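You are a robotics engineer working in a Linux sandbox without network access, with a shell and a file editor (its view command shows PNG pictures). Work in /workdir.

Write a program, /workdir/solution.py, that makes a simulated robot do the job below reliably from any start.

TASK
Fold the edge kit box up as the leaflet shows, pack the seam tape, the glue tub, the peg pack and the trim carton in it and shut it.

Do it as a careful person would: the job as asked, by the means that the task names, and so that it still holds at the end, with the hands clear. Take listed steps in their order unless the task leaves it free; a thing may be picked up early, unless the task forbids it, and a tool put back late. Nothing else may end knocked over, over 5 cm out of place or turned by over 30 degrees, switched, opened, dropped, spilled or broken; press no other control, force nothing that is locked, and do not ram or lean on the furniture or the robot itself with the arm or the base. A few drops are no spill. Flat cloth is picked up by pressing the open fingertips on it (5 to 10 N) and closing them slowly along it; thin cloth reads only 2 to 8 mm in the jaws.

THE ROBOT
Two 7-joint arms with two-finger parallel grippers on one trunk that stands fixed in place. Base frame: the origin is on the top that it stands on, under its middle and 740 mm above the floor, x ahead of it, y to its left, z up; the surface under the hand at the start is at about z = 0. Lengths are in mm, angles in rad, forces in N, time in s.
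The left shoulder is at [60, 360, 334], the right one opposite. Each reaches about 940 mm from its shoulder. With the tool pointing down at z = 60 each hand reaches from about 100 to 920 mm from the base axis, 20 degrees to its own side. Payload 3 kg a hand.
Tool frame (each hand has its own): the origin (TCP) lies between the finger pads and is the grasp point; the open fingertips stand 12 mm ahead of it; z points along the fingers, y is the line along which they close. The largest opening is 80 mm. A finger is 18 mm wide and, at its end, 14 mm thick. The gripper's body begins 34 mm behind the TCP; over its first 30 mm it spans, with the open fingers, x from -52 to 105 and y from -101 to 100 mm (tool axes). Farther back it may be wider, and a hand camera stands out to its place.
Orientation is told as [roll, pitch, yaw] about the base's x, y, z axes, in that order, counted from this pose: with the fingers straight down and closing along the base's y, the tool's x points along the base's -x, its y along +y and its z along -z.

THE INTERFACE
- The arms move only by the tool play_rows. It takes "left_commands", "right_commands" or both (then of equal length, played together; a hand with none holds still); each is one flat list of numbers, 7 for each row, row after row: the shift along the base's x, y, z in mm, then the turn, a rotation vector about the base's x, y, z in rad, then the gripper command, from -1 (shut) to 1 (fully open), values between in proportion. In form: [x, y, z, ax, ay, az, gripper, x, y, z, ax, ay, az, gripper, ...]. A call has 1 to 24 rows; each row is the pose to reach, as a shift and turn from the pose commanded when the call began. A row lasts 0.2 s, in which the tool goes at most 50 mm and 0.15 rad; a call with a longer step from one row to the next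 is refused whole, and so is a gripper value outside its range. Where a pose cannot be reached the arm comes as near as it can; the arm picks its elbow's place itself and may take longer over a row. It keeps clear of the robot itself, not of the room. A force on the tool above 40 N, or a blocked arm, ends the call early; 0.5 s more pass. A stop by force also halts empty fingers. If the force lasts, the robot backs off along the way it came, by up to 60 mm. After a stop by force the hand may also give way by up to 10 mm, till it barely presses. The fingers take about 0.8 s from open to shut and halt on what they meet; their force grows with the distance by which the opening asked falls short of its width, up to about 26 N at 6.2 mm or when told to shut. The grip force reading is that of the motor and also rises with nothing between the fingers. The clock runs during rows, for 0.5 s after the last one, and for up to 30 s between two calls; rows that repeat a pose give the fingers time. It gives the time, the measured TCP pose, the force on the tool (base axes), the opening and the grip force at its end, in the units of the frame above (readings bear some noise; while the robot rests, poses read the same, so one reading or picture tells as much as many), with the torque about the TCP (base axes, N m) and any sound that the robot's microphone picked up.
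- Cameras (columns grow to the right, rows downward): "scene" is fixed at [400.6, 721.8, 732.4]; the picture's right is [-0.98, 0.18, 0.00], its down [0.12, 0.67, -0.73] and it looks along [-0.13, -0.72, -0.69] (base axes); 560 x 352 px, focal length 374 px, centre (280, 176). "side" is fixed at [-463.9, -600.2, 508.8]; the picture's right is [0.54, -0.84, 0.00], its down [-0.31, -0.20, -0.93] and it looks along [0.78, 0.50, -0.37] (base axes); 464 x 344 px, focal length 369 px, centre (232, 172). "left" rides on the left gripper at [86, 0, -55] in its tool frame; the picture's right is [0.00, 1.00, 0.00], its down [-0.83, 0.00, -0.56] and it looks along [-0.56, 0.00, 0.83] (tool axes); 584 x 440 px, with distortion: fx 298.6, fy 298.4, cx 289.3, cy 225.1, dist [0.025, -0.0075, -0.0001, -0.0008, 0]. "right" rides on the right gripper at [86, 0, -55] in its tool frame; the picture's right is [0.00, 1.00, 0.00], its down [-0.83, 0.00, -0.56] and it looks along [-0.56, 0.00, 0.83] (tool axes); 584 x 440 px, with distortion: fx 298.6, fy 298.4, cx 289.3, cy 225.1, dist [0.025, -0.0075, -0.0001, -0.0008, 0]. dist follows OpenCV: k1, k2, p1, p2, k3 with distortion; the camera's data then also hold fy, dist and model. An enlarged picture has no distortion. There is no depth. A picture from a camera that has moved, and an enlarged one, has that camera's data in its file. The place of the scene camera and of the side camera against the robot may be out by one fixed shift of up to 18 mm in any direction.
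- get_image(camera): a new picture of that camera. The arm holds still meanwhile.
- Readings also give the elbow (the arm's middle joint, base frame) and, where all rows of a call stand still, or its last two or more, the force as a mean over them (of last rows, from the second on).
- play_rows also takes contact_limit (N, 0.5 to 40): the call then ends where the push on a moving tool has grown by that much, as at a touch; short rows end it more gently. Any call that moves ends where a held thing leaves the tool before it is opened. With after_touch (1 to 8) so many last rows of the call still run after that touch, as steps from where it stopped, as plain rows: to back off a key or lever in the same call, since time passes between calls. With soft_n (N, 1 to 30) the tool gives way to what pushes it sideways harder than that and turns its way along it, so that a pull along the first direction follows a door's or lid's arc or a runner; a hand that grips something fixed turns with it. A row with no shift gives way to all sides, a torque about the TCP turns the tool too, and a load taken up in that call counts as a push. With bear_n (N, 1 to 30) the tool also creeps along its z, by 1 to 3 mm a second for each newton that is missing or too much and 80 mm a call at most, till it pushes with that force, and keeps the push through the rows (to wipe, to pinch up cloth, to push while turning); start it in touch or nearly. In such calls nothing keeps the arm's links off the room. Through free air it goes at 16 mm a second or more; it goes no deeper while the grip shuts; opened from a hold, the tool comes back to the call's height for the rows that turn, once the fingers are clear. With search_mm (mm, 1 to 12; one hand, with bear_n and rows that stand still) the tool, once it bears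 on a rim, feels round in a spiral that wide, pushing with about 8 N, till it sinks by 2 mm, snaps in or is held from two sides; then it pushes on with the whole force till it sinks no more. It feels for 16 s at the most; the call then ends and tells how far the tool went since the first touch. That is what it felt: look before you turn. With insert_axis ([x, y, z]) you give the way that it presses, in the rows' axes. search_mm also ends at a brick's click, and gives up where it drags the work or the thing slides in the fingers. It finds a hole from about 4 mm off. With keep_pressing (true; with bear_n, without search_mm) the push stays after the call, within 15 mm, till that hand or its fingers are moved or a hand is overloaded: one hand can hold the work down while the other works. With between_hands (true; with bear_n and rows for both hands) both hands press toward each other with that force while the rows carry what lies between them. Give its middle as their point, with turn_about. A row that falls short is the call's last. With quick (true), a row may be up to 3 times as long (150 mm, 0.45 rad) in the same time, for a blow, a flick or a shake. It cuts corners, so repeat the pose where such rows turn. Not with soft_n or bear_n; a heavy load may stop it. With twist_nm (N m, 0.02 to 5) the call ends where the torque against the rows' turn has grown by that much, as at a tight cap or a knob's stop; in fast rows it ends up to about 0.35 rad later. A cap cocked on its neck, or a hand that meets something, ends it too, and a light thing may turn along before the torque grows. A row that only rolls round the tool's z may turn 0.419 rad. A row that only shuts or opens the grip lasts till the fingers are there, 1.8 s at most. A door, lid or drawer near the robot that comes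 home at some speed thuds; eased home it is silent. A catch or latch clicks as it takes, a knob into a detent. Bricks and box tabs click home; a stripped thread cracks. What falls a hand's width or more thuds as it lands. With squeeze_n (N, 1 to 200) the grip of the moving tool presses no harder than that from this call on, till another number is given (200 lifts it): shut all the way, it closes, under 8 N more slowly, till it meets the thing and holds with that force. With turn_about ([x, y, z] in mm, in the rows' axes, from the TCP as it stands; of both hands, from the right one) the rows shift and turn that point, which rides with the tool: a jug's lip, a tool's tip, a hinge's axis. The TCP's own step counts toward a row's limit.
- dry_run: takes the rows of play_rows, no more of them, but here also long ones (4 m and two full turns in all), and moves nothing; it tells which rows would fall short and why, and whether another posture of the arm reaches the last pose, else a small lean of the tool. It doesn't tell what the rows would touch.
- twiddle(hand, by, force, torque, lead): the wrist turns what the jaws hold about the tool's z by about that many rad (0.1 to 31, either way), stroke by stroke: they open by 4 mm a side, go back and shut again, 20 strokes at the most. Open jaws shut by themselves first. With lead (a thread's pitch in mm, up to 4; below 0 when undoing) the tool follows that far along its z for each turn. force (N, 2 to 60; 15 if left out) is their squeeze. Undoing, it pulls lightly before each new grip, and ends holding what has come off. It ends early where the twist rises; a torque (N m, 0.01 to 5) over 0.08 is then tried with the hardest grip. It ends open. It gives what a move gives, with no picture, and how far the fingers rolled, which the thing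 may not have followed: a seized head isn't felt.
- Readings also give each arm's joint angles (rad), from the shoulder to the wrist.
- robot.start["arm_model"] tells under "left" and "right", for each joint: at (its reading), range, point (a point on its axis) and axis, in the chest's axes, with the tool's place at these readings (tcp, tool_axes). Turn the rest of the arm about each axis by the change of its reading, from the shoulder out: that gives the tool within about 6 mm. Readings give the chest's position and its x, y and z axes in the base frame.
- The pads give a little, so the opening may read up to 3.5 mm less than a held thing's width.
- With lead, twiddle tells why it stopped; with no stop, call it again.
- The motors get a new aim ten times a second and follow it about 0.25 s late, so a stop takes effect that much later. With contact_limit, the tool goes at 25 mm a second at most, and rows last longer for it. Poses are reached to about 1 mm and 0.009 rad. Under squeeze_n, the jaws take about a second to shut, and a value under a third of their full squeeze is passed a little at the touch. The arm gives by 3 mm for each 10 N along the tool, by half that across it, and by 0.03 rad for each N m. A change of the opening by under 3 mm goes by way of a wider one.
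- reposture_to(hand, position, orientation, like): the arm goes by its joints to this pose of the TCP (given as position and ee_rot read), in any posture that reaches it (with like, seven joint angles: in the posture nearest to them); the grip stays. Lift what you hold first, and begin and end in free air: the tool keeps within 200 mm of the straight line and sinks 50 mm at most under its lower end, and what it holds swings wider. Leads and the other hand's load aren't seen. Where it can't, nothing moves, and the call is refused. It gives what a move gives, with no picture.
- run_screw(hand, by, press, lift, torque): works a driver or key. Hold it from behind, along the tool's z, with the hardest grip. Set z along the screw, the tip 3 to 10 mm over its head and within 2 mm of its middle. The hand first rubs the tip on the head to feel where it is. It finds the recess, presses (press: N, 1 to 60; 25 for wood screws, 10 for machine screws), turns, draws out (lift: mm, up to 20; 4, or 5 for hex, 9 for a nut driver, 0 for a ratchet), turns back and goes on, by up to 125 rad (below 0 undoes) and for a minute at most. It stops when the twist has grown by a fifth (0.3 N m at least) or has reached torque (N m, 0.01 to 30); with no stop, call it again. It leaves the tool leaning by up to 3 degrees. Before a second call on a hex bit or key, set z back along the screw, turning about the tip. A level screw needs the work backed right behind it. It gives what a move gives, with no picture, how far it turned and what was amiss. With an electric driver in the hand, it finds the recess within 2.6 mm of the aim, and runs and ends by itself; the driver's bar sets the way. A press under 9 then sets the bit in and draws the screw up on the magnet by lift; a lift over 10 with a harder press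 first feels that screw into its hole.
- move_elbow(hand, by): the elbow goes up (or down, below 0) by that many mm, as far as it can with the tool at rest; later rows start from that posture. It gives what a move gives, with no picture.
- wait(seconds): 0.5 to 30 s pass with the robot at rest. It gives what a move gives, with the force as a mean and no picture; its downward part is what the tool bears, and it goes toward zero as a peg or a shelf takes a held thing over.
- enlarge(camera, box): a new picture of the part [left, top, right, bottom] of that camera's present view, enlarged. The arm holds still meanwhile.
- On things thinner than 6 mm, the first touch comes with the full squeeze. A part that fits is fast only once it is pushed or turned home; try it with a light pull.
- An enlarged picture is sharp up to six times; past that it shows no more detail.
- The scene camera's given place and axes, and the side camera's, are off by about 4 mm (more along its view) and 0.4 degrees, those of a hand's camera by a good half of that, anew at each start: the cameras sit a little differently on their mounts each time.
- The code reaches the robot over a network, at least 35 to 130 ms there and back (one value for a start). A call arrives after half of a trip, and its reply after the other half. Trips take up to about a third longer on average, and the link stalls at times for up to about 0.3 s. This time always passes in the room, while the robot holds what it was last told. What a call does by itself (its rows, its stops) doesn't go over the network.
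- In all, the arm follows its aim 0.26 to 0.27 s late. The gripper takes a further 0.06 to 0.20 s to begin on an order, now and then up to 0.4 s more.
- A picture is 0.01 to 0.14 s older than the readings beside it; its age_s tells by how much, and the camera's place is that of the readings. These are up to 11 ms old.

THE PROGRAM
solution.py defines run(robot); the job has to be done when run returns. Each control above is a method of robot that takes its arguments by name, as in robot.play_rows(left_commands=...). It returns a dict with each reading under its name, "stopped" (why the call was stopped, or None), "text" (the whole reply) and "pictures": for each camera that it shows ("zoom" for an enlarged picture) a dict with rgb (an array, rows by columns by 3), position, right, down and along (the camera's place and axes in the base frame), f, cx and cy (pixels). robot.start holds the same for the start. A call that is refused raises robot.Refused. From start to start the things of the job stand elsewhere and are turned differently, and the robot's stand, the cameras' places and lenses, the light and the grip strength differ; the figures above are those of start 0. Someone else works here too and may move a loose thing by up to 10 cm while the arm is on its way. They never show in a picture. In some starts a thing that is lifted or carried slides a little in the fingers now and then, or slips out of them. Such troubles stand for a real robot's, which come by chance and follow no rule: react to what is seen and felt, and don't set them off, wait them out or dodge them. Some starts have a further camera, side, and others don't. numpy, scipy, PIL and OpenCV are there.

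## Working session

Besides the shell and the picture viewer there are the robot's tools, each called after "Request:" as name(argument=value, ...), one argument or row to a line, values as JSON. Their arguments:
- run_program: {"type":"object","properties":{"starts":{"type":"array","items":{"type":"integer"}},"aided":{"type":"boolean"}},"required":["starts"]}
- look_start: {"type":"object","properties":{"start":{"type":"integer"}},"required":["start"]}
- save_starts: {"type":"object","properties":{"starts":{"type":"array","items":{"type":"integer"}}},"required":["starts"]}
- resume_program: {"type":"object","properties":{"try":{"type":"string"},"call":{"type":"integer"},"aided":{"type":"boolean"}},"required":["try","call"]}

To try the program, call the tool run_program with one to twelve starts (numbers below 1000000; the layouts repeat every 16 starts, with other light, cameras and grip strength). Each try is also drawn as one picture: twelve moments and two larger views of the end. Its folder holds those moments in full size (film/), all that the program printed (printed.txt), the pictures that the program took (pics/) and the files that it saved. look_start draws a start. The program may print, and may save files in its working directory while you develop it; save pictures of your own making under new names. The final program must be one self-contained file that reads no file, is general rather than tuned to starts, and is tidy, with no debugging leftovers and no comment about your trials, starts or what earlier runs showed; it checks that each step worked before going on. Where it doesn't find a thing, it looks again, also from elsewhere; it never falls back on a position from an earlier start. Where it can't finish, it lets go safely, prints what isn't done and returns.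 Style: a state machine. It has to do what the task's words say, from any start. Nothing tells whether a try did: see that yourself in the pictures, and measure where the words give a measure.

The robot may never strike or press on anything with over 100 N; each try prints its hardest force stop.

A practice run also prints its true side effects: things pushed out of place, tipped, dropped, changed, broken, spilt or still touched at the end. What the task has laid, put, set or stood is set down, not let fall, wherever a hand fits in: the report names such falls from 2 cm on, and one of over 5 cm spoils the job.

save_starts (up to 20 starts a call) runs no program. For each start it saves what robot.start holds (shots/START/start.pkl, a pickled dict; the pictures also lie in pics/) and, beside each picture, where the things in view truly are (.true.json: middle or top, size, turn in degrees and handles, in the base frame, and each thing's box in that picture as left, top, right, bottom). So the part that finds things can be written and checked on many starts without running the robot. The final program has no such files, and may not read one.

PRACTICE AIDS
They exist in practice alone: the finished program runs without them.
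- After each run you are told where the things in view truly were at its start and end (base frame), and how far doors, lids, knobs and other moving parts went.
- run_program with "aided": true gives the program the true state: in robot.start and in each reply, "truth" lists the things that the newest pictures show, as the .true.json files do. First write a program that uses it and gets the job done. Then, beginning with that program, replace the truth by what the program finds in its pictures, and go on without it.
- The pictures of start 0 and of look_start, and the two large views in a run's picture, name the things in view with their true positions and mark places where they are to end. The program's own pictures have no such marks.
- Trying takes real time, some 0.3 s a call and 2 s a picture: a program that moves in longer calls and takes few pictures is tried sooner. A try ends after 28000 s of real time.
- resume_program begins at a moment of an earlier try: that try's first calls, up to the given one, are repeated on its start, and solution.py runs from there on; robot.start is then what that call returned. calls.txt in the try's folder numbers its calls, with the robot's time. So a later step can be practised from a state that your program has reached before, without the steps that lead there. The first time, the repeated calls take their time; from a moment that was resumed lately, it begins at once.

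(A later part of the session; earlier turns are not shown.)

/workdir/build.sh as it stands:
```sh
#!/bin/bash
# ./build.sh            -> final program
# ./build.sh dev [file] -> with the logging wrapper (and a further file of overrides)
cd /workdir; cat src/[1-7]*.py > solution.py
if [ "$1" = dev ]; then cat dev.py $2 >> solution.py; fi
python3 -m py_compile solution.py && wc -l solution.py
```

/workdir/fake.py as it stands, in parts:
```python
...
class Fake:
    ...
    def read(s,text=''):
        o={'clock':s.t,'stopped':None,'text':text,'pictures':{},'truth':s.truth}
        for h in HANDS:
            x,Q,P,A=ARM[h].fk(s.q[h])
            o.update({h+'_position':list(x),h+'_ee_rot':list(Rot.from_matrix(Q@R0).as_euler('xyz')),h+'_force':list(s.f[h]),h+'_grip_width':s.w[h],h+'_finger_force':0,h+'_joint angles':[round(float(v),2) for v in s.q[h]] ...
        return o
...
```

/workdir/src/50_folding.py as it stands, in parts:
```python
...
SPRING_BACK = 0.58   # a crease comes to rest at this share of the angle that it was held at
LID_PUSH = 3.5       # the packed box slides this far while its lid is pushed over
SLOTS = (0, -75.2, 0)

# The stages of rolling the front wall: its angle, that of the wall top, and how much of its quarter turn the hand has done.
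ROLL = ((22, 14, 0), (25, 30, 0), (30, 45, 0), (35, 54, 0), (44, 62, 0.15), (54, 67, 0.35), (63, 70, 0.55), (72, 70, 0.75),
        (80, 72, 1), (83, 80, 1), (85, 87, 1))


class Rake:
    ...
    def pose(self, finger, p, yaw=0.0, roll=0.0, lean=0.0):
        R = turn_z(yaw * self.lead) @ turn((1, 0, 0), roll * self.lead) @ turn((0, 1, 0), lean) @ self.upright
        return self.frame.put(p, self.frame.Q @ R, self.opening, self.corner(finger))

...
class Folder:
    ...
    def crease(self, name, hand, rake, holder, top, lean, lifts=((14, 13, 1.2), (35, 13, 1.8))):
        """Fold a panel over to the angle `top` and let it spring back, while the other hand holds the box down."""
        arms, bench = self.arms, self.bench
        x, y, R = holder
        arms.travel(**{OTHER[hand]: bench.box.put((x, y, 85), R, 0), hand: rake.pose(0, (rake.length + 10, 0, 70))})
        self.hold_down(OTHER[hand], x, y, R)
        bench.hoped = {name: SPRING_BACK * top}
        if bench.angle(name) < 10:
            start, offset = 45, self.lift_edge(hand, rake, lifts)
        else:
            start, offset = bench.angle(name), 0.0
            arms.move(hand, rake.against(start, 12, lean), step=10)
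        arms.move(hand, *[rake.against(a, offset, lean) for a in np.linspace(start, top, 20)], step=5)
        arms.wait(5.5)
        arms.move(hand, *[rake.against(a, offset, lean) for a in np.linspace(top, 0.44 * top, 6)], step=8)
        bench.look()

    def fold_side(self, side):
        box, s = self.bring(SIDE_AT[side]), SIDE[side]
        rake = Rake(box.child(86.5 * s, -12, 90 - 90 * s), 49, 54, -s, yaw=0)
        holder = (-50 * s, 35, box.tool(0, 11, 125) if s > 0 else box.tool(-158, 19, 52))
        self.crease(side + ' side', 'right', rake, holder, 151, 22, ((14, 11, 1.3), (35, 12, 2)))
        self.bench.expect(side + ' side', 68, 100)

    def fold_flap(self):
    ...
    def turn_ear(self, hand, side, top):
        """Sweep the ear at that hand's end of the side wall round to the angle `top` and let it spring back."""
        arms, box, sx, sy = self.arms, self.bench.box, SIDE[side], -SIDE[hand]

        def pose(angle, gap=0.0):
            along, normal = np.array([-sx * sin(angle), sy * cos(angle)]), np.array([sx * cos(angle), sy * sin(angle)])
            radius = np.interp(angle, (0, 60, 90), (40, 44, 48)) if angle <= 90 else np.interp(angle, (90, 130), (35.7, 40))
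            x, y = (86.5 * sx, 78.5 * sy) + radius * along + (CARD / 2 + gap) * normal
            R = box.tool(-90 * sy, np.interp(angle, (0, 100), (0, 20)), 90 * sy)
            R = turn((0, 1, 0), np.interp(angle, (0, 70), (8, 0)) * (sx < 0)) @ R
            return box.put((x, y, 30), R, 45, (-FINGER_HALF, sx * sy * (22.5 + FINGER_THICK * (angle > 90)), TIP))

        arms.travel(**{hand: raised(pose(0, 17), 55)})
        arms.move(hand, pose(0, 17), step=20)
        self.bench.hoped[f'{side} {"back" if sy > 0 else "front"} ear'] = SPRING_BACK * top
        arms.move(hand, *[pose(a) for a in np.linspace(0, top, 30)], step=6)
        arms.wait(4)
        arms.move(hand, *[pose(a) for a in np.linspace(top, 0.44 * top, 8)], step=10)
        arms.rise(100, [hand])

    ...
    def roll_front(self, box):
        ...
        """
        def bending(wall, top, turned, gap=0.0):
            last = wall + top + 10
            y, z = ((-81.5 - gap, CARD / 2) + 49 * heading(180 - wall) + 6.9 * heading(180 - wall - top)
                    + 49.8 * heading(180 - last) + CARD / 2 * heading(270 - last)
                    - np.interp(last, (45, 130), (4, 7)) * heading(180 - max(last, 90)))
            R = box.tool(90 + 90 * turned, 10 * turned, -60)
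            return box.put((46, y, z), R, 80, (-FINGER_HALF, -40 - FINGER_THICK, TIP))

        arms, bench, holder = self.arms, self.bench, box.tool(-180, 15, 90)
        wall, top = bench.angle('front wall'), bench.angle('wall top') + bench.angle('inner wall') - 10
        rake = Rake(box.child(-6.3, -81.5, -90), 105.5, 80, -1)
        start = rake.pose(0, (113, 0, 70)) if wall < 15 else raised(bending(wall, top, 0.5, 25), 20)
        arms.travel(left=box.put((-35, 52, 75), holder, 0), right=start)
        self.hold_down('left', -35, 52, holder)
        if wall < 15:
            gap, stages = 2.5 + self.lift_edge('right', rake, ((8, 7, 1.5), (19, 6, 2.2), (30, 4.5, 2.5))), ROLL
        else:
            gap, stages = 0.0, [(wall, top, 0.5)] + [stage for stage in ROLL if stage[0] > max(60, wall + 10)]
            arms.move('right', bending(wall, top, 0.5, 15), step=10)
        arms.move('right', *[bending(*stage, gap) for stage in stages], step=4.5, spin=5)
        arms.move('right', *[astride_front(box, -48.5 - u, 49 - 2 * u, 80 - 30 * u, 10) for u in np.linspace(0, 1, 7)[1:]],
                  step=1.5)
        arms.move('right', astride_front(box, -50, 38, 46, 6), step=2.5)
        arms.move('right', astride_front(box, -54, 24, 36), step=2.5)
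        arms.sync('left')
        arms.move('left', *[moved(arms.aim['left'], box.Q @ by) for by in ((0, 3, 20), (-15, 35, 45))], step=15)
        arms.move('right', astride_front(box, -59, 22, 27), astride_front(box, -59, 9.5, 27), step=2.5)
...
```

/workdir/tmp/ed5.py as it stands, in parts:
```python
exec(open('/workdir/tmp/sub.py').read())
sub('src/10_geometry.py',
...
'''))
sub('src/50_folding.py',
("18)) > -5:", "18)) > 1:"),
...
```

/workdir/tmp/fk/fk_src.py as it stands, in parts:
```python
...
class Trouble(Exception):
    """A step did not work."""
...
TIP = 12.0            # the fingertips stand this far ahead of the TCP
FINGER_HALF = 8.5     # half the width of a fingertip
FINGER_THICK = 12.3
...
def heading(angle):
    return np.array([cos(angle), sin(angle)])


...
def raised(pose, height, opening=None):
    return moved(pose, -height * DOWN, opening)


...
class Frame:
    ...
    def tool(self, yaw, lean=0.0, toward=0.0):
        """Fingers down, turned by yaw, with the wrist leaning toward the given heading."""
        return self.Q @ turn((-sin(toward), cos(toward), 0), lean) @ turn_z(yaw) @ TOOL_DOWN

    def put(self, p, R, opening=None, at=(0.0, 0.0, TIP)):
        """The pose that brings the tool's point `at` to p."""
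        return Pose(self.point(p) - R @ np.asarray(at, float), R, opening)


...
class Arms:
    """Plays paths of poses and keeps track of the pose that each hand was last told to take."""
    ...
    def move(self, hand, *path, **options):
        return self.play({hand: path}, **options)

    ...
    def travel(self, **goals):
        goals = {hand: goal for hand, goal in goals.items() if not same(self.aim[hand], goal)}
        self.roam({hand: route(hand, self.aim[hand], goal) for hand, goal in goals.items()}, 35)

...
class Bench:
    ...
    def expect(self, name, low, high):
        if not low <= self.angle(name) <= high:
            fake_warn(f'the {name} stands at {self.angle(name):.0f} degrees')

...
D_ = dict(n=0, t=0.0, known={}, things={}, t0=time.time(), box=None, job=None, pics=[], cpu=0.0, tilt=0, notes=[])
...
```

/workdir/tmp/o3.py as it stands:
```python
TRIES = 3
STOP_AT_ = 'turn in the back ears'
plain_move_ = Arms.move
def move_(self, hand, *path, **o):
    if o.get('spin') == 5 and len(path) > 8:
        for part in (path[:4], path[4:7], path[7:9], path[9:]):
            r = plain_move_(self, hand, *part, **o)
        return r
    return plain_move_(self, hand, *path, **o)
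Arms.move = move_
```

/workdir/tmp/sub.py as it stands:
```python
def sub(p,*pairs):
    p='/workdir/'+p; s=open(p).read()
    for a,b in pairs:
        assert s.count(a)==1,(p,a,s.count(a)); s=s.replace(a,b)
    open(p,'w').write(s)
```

```bash
cd /workdir && python3 - <<'EOF'
exec(open('/workdir/tmp/sub.py').read())
sub('src/50_folding.py',
("        bench.hoped = {name: SPRING_BACK * top}\n","        bench.hoped[name] = SPRING_BACK * top\n"),
("""        self.crease(side + ' side', 'right', rake, holder, 151, 22, ((14, 11, 1.3), (35, 12, 2)))
        self.bench.expect(side + ' side', 68, 100)
""","""        self.bench.hoped = {f'{side} {end} ear': EAR_SPLAY for end in ('front', 'back')}
        self.crease(side + ' side', 'right', rake, holder, 150, 22, ((14, 11, 1.3), (35, 12, 2)))
        self.bench.expect(side + ' side', 76, 100)
"""),
("""        arms.travel(**{hand: raised(pose(0, 17), 55)})
        arms.move(hand, pose(0, 17), step=20)
""","""        arms.travel(**{hand: raised(pose(EAR_SPLAY, 12), 55)})
        arms.move(hand, pose(EAR_SPLAY, 12), step=20)
"""),
("for a in np.linspace(0, top, 30)], step=6)","for a in np.linspace(EAR_SPLAY, top, 33)], step=6)"),
("LID_PUSH = 3.5 ","EAR_SPLAY = -17.0    # creasing a side wall leaves its ears at this angle\nLID_PUSH = 3.5 "),
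("""# The stages of rolling the front wall: its angle, that of the wall top, and how much of its quarter turn the hand has done.
ROLL = ((22, 14, 0), (25, 30, 0), (30, 45, 0), (35, 54, 0), (44, 62, 0.15), (54, 67, 0.35), (63, 70, 0.55), (72, 70, 0.75),
        (80, 72, 1), (83, 80, 1), (85, 87, 1))
""","""# The stages of rolling the front wall: its angle, that of the wall top, and the hand's yaw and lean.
ROLL = ((21, 12, 90, 8), (22, 16, 90, 16), (26, 30, 90, 16), (31, 45, 90, 16), (36, 54, 90, 16), (45, 63, 100, 14),
        (54, 69, 120, 8), (62, 73, 140, 2), (70, 75, 160, -4), (77, 77, 180, -10), (81, 84, 180, -10), (84, 88, 180, -10))
"""),
("def bending(wall, top, turned, gap=0.0):","def bending(wall, top, yaw, lean, gap=0.0):"),
("heading(180 - max(last, 90)))","heading(180 - max(last, 90 + lean)))"),
("""            R = box.tool(90 + 90 * turned, 10 * turned, -60)
            return box.put((46, y, z), R, 80, (-FINGER_HALF, -40 - FINGER_THICK, TIP))
""","""            return box.put((46, y, z), box.tool(yaw, lean, 60 + yaw / 3), 80, (-FINGER_HALF, -40 - FINGER_THICK, TIP))
"""),
("raised(bending(wall, top, 0.5, 25), 20)","raised(bending(wall, top, 120, 8, 25), 20)"),
("[(wall, top, 0.5)] + [stage","[(wall, top, 120, 8)] + [stage"),
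("bending(wall, top, 0.5, 15)","bending(wall, top, 120, 8, 15)"))
EOF
sed -i 's/for part in (path\[:4\], path\[4:7\], path\[7:9\], path\[9:\])/for part in (path[:5], path[5:8], path[8:10], path[10:])/' tmp/o3.py
./build.sh dev tmp/o3.py; STEPS=8 AT=roll_front python3 tmp/d5.py 'roll and lock the front wall' 'turn in the back ears' 'box.tool(-180, 15, 90)' 2>&1 | cut -c1-190; STOP='crease the flap' python3 fake2.py 10 2 | grep -v "^ *File" | cut -c1-150 | grep -v "|clear"; W=200 ./G.sh 070 22 3 1; python3 - <<'EOF'
import pickle,json,glob
print(sorted(glob.glob('/workdir/runs/070_start22/pics/*.png'))[:12])
EOF
```

```text
1974 solution.py
[('look:2<fold_front_ear:6', -40)]
box.tool(-180, 15, 90)                         arms 17 roll_front:29 hands 20 cam roll_front:27 | L q6 -0.39 q3 0.50 lim4 0.01 room -0 | R q6 -0.04 lim4 0.09 err 40 leaf 119 low 23
## layout 10
   t 598 seam tape(484.0,-212.0,90.0) glue tub(432.0,-308.0,90.0) peg pack(508.0,-292.0,90.0) trim carton(496.0,-136.0,90.0)
   feet 1 left[30, 0] @ hold_side:5<fold_front_ear:1 |turn in the left front ear
   reach -40  @ look:2<fold_front_ear:6 |turn in the left front ear
## layout 2
   t 575 seam tape(508.0,-352.0,90.0) glue tub(560.0,-288.0,90.0) peg pack(404.0,-344.0,90.0) trim carton(476.0,-276.0,90.0)
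   feet 1 left[30, 0] @ hold_side:5<fold_front_ear:1 |turn in the left front ear
   reach -40  @ look:2<fold_front_ear:6 |turn in the left front ear
11 t18 tour:12<survey:2   L(310.2,170.6,248.8) w80.1 R(310.7,-168.4,247.0) w79.9 |  
12 t19 tour:12<survey:2 reposture_to  L(309.8,169.6,247.9) w80.1 |  
13 t22 tour:12<survey:2 reposture_to  R(310.0,-169.9,248.1) w79.9 |  
*** TROUBLE in find everything: the trim carton is not found
=== find everything | call 15 t22 real 32
['/workdir/runs/070_start22/pics/000_left.png', '/workdir/runs/070_start22/pics/000_right.png', '/workdir/runs/070_start22/pics/000_scene.png', '/workdir/runs/070_start22/pics/000_side.png', '/workdir/runs/070_start22/pics/004_left.png', '/workdir/runs/070_start22/pics/005_right.png', '/workdir/runs/070_start22/pics/007_left.png', '/workdir/runs/070_start22/pics/008_right.png', '/workdir/runs/070_start22/pics/011_left.png', '/workdir/runs/070_start22/pics/012_right.png', '/workdir/runs/070_start22/pics/017_left.png', '/workdir/runs/070_start22/pics/018_right.png']
```

```bash
cd /workdir && cat > tmp/o3.py <<'EOF'
TRIES = 4
plain_move_ = Arms.move
def move_(self, hand, *path, **o):
    if o.get('spin') == 5 and len(path) > 8:
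        y0 = [x for x in self.robot.start['truth'] if x['name'] == 'box leaflet']
        y0 = y0[0]['centre'][1] if y0 else D_['job'].bench.leaflet.o[1]
        for k, part in enumerate((path[:5], path[5:8], path[8:10], path[10:])):
            r = plain_move_(self, hand, *part, **o)
            if k == 3 and y0 > 250 or k == 0 and 230 < y0 < 250:
                raise Trouble('FORCED')
        return r
    return plain_move_(self, hand, *path, **o)
Arms.move = move_
EOF
./build.sh dev tmp/o3.py; rm -rf tmp/src_071; cp -r src tmp/src_071; cat src/20_vision.py
```

```text
1977 solution.py
# ---------------------------------------------------------------- vision

TABLE_BALANCE = np.array([0.74, 1.0, 1.13], np.float32)   # red, green and blue of the table in neutral light
TABLE_COLOUR = (202, 10, 0.17)                            # hue, its spread and the least saturation
CARD_COLOUR = (38, 16, 0.24)


def sample(image, uv, outside=0.0):
    """Bilinear look-up at the pixel places uv, an array of rows by columns by 2."""
    uv = (uv - 0.5).astype(np.float32)
    return cv2.remap(image, uv[..., 0], uv[..., 1], cv2.INTER_LINEAR, borderValue=(outside,) * 3)


class View:
    """A hand camera's picture. `seat` is that camera's mounting error: a shift in mm, then a turn in degrees."""

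    def __init__(self, picture, seat):
        self.seat = seat
        self.origin = np.array(picture['position'], float)
        self.axes = Rotation.from_matrix([picture[k] for k in ('right', 'down', 'along')]).as_matrix()
        self.focal = np.array([picture['f'], picture.get('fy', picture['f'])])
        self.centre = np.array([picture['cx'], picture['cy']])
        self.dist = picture.get('dist', np.zeros(5))
        rgb = cv2.GaussianBlur(picture['rgb'].astype(np.float32), (0, 0), 0.7)
        self.hsv = cv2.cvtColor(rgb / 255, cv2.COLOR_RGB2HSV)
        bluish = rgb[self.coloured(203, 35, 0.08) > 0] + 1
        if len(bluish) > 10000:
            rgb *= TABLE_BALANCE / np.median(bluish / bluish[:, 1:2], 0)
            self.hsv = cv2.cvtColor(rgb / 255, cv2.COLOR_RGB2HSV)
        self.warmth = rgb[..., 0] - rgb[..., 2]
        self.tint = self.warmth / (rgb.sum(2) + 30)
        self.table, self.card = self.coloured(*TABLE_COLOUR), self.coloured(*CARD_COLOUR)

    def coloured(self, hue, spread, saturation):
        near = np.abs(wrap(self.hsv[..., 0] - hue)) < spread
        return (near & (self.hsv[..., 1] > saturation) & (self.hsv[..., 2] > 0.07)).astype(np.float32)

    def evidence(self, item, boxed=False):
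        """1 where the picture has the item's colour, -1 where it has that of something else, otherwise 0.

        In the box, what is bright and pale is an item's glare, and what is dark is the walls' shadow.
        """
        own, (_, saturation, value) = self.coloured(*item.colour), cv2.split(self.hsv)
        others = [self.coloured(*other.colour) for other in ITEMS if other != item]
        if boxed:
            own = own * (value > 0.16) + (value > 0.55) * (saturation < 0.3) * (1 - self.card)
            others += [self.card, value < 0.16]
        else:
            others += [self.table] + [self.card] * (abs(item.colour[0] - CARD_COLOUR[0]) > CARD_COLOUR[1])
        return np.where(own > 0, 1, -np.max(others, 0)).astype(np.float32)

    def project(self, points):
        q = ((points - self.origin) @ self.axes.T - self.seat[:3]) @ turn(self.seat[3:], 1.0)
        x, y = (np.clip(q[..., k] / np.maximum(q[..., 2], 1.0), -1.6, 1.6) for k in (0, 1))
        k1, k2, p1, p2, k3 = self.dist
        r2 = x * x + y * y
        gain = 1 + r2 * (k1 + r2 * (k2 + r2 * k3))
        bent = (x * gain + 2 * p1 * x * y + p2 * (r2 + 2 * x * x), y * gain + p1 * (r2 + 2 * y * y) + 2 * p2 * x * y)
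        return np.stack(bent, -1) * self.focal + self.centre

    def silhouette(self, bodies, zoom=1):
        """The mask of convex bodies, each given by its corners."""
        mask = np.zeros(np.multiply(self.table.shape, zoom), np.uint8)
        pixels = np.int32((self.project(np.vstack(bodies)) * zoom - 0.5) * 16)
        for corners in np.split(pixels, np.cumsum([len(body) for body in bodies])[:-1]):
            cv2.fillConvexPoly(mask, cv2.convexHull(corners), 1, shift=4)
        return mask

    def edges(self, box, folds, reach):
        """Seek the card's edge against the table within `reach` pixels of the box's expected outline.

        Gives the rim samples at which it is found, the normals there and the places found, and all rim samples
        at which it should show.
        """
        points, ways = rims(box, folds)
        uv = self.project(points)
        along = self.project(points + ways) - uv
        normal = along[:, ::-1] * (1, -1) / (np.linalg.norm(along, axis=1, keepdims=True) + 1e-9)
        mask = self.silhouette(plates(box, folds), zoom=4)
        steps = np.array([-4, -2, -0.5, 0.5, 2, 4])
        covered = sample(mask, 4 * (uv[:, None] + steps[:, None] * normal[:, None]), 1) > 0
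        ahead = ~covered[:, 3:].any(1) & covered[:, :3].all(1)
        behind = ~covered[:, :3].any(1) & covered[:, 3:].all(1)
        normal[behind] *= -1
        index = np.flatnonzero(ahead | behind)
        if not len(index):
            return index, normal[index], uv[index], index
        uv, normal = uv[index], normal[index]
        steps = np.arange(-reach - 3, reach + 3.1, 0.5)
        line = uv[:, None] + steps[:, None] * normal[:, None]
        warmth, tint = sample(self.warmth, line), sample(self.tint, line)
        table, card = sample(self.table, line), sample(self.card, line)
        drop = (warmth[:, 4:-8] - warmth[:, 8:-4]) * (card[:, :-12] > 0.5) * (tint[:, 12:] < -0.02)
        best, row = drop.argmax(1), np.arange(len(index))
        window = warmth[row[:, None], best[:, None] + np.arange(2, 11)]
        share = (window - window[:, -1:]) / np.maximum(window[:, :1] - window[:, -1:], 1e-3)
        offset = steps[best + 2] + 0.5 * np.clip(share, 0, 1).sum(1) - 0.25
        found = drop[row, best] > 8
        in_sight = (table + card)[:, [2 * reach, 2 * reach + 12]].min(1) > 0.5
        return index[found], normal[found], (uv + offset[:, None] * normal)[found], index[found | in_sight]


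class Grid:
    """A level grid onto which pictures are laid, and in which outlines are sought."""

    def __init__(self, low, high, cell):
        self.low, self.cell = np.array(low, float), cell
        self.shape = tuple(np.round((high - self.low) / cell).astype(int) + 1)

    def places(self, height=0.0):
        return np.dstack([np.stack(np.indices(self.shape), -1) * self.cell + self.low, np.full(self.shape, height)])

    def layers(self, views, pick, height=0.0):
        places = self.places(height)
        return np.array([sample(pick(view), view.project(places)) for view in views])

    def at(self, layer, point):
        return layer[tuple(np.clip(np.round((point[:2] - self.low) / self.cell), 0, np.subtract(self.shape, 1)).astype(int))]

    def draw(self, *outlines):
        mask = np.zeros(self.shape, np.uint8)
        for outline in outlines:
            cells = (np.asarray(outline)[:, :2] - self.low) / self.cell
            cv2.fillConvexPoly(mask, cv2.convexHull(np.int32(np.round(cells[:, ::-1] * 16))), 1, shift=4)
        return mask

    def distances(self, mask):
        return cv2.distanceTransform(1 - mask, cv2.DIST_L2, 5) * self.cell

    def grow(self, mask, margin):
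        return np.uint8(self.distances(mask) <= margin)

    def match(self, evidence, outlines, yaws, band, hole=0.0, flank=(0.0, 0.0)):
        """The score and place at which the outlines cover the most evidence and the band round them the least.

        A round hole in the middle and the strip that a shift by `flank` sweeps count for neither.
        """
        outlines = [np.asarray(outline)[:, :2] for outline in outlines]
        half = np.linalg.norm(np.vstack(outlines), axis=1).max() + band + np.linalg.norm(flank)
        half = np.full(2, math.ceil(half / self.cell) * self.cell)
        stamp, best = Grid(-half, half, self.cell), (-np.inf, None)
        for yaw in yaws:
            turned = [outline @ turn_z(yaw)[:2, :2].T for outline in outlines]
            top = stamp.draw(*turned) & (np.linalg.norm(stamp.places(), axis=2) >= hole / 2)
            whole = stamp.draw(*(np.vstack([outline, outline + flank]) for outline in turned))
            ring = stamp.grow(whole, band) - whole
            score = cv2.filter2D(evidence, -1, np.float32(top / top.sum() - ring / ring.sum()),
                                 borderType=cv2.BORDER_CONSTANT)
            if score.max() > best[0]:
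                peak = np.unravel_index(score.argmax(), score.shape)
                best = (float(score.max()), Frame(*(self.low + np.multiply(peak, self.cell)), yaw))
        return best


TABLE = Grid((-120, -860), (720, 660), 4.0)
Fit = namedtuple('Fit', 'box folds matched share')


def search_item(views, item):
    """How well the item shows anywhere on the table, and its rough place."""
    layers = TABLE.layers(views, lambda view: view.evidence(item), item.height)
    evidence = layers.sum(0) / (np.abs(layers).sum(0) + 0.3)
    return TABLE.match(evidence, [item.outline()], [0] if item.round else range(-90, 90, 10), 12, item.hole)


def fit_item(view, item, near, foot=0.0, reach=45.0):
    """How well the item shows about the given place, standing at the height `foot`, and its exact place."""
    grid = Grid(near.o[:2] - reach - 55, near.o[:2] + reach + 55, 1.0)
    evidence = grid.layers([view], lambda view: view.evidence(item, foot == CARD), foot + item.height)[0]
    evidence += 0.3 * (1 - np.abs(evidence))
    flank = (view.origin - near.o)[:2] * item.height / (view.origin[2] - foot)
    score, place = grid.match(evidence, [item.outline()], [0] if item.round else range(-90, 90, 6), 6, item.hole, flank)
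    if not item.round:
        score, place = grid.match(evidence, [item.outline()], place.yaw + np.arange(-4, 5), 6, item.hole, flank)
    return score, place


def bare_table(views, box, folds):
    """The mask of the table that is seen bare or lies under the box."""
    seen = np.uint8(TABLE.layers(views, lambda view: view.table).max(0) > 0.5)
    return seen | TABLE.grow(TABLE.draw(*plates(box, folds)), 12)


def search_leaflet(bare):
    """The place of the leaflet, a tall tent that stands on the table and faces the robot."""
    return TABLE.match(1 - 2 * np.float32(bare), [LEAFLET], range(-24, 25, 3), 30)[1]


def search_box(views, folds):
    """The rough place at which the box's footprint best covers the card that is seen."""
    evidence = np.clip(TABLE.layers(views, lambda view: view.card - 2 * view.table).sum(0), -1, 1)
    return TABLE.match(evidence, plates(BASE, folds), range(-90, 91, 5), 24)[1]


def align_box(views, box, folds, free=()):
    """Move the box and its free folds, in ever smaller steps, till it covers the most card: cover, place, folds."""
    evidence = [view.card - view.table for view in views]

    def cover(x):
        bodies = plates(Frame(*x[:3]), {**folds, **dict(zip(free, x[3:]))})
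        return sum(cv2.sumElems(layer * view.silhouette(bodies))[0] for view, layer in zip(views, evidence))

    x = np.array([*box.o[:2], box.yaw] + [folds.get(name, 0.0) for name in free])
    best = cover(x)
    for size in (12, 12, 6, 6, 3):
        for step in np.diag([size, size, size / 3] + [size / 2] * len(free)):
            for signed in (step, -step):
                for _ in range(5):
                    score = cover(x + signed)
                    if score < best + 10:
                        break
                    x, best = x + signed, score
    return best, Frame(*x[:3]), {**folds, **dict(zip(free, x[3:]))}


def fit_box(views, box, folds, free=(), seats=(), reaches=(10, 6, 4, 3, 3)):
    """Fit the box's place, the free fold angles and the given camera seats to the card's outline."""
    def unpack(x):
        for k, seat in enumerate(seats):
            seat[:] = x[3 + len(free) + 6 * k:][:6]
        return Frame(*x[:3]), {**folds, **dict(zip(free, x[3:]))}

    def misses(x, seen):
        points = rims(*unpack(x))[0]
        return np.concatenate([((view.project(points[index]) - uv) * normal).sum(1)
                               for view, (index, normal, uv, _) in zip(views, seen)])

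    prior = np.array([*box.o[:2], box.yaw] + [folds.get(name, 0.0) for name in free] + [0.0] * 6 * len(seats))
    spread = np.array([30, 30, 10] + [3] * len(free) + [1.5, 1.5, 3, 0.15, 0.15, 0.15] * len(seats))
    x = prior.copy()
    for reach in reaches:
        seen = [view.edges(*unpack(x), reach) for view in views]
        miss = misses(x, seen)
        slope = np.stack([(misses(x + step, seen) - miss) / 0.05 for step in 0.05 * np.eye(len(x))], 1)
        change = np.zeros(len(x))
        for scale in np.geomspace(reach, reach / 4, 5):
            weighted = slope.T / (1 + ((miss + slope @ change) / scale) ** 2)
            change = -np.linalg.solve(weighted @ slope + np.diag(spread ** -2.0),
                                      weighted @ miss + (x - prior) / spread ** 2)
        x += change
    matched = int((np.abs(misses(x, seen)) < 1.5).sum())
    return Fit(*unpack(x), matched, matched / max(1, sum(len(s[3]) for s in seen)))
```

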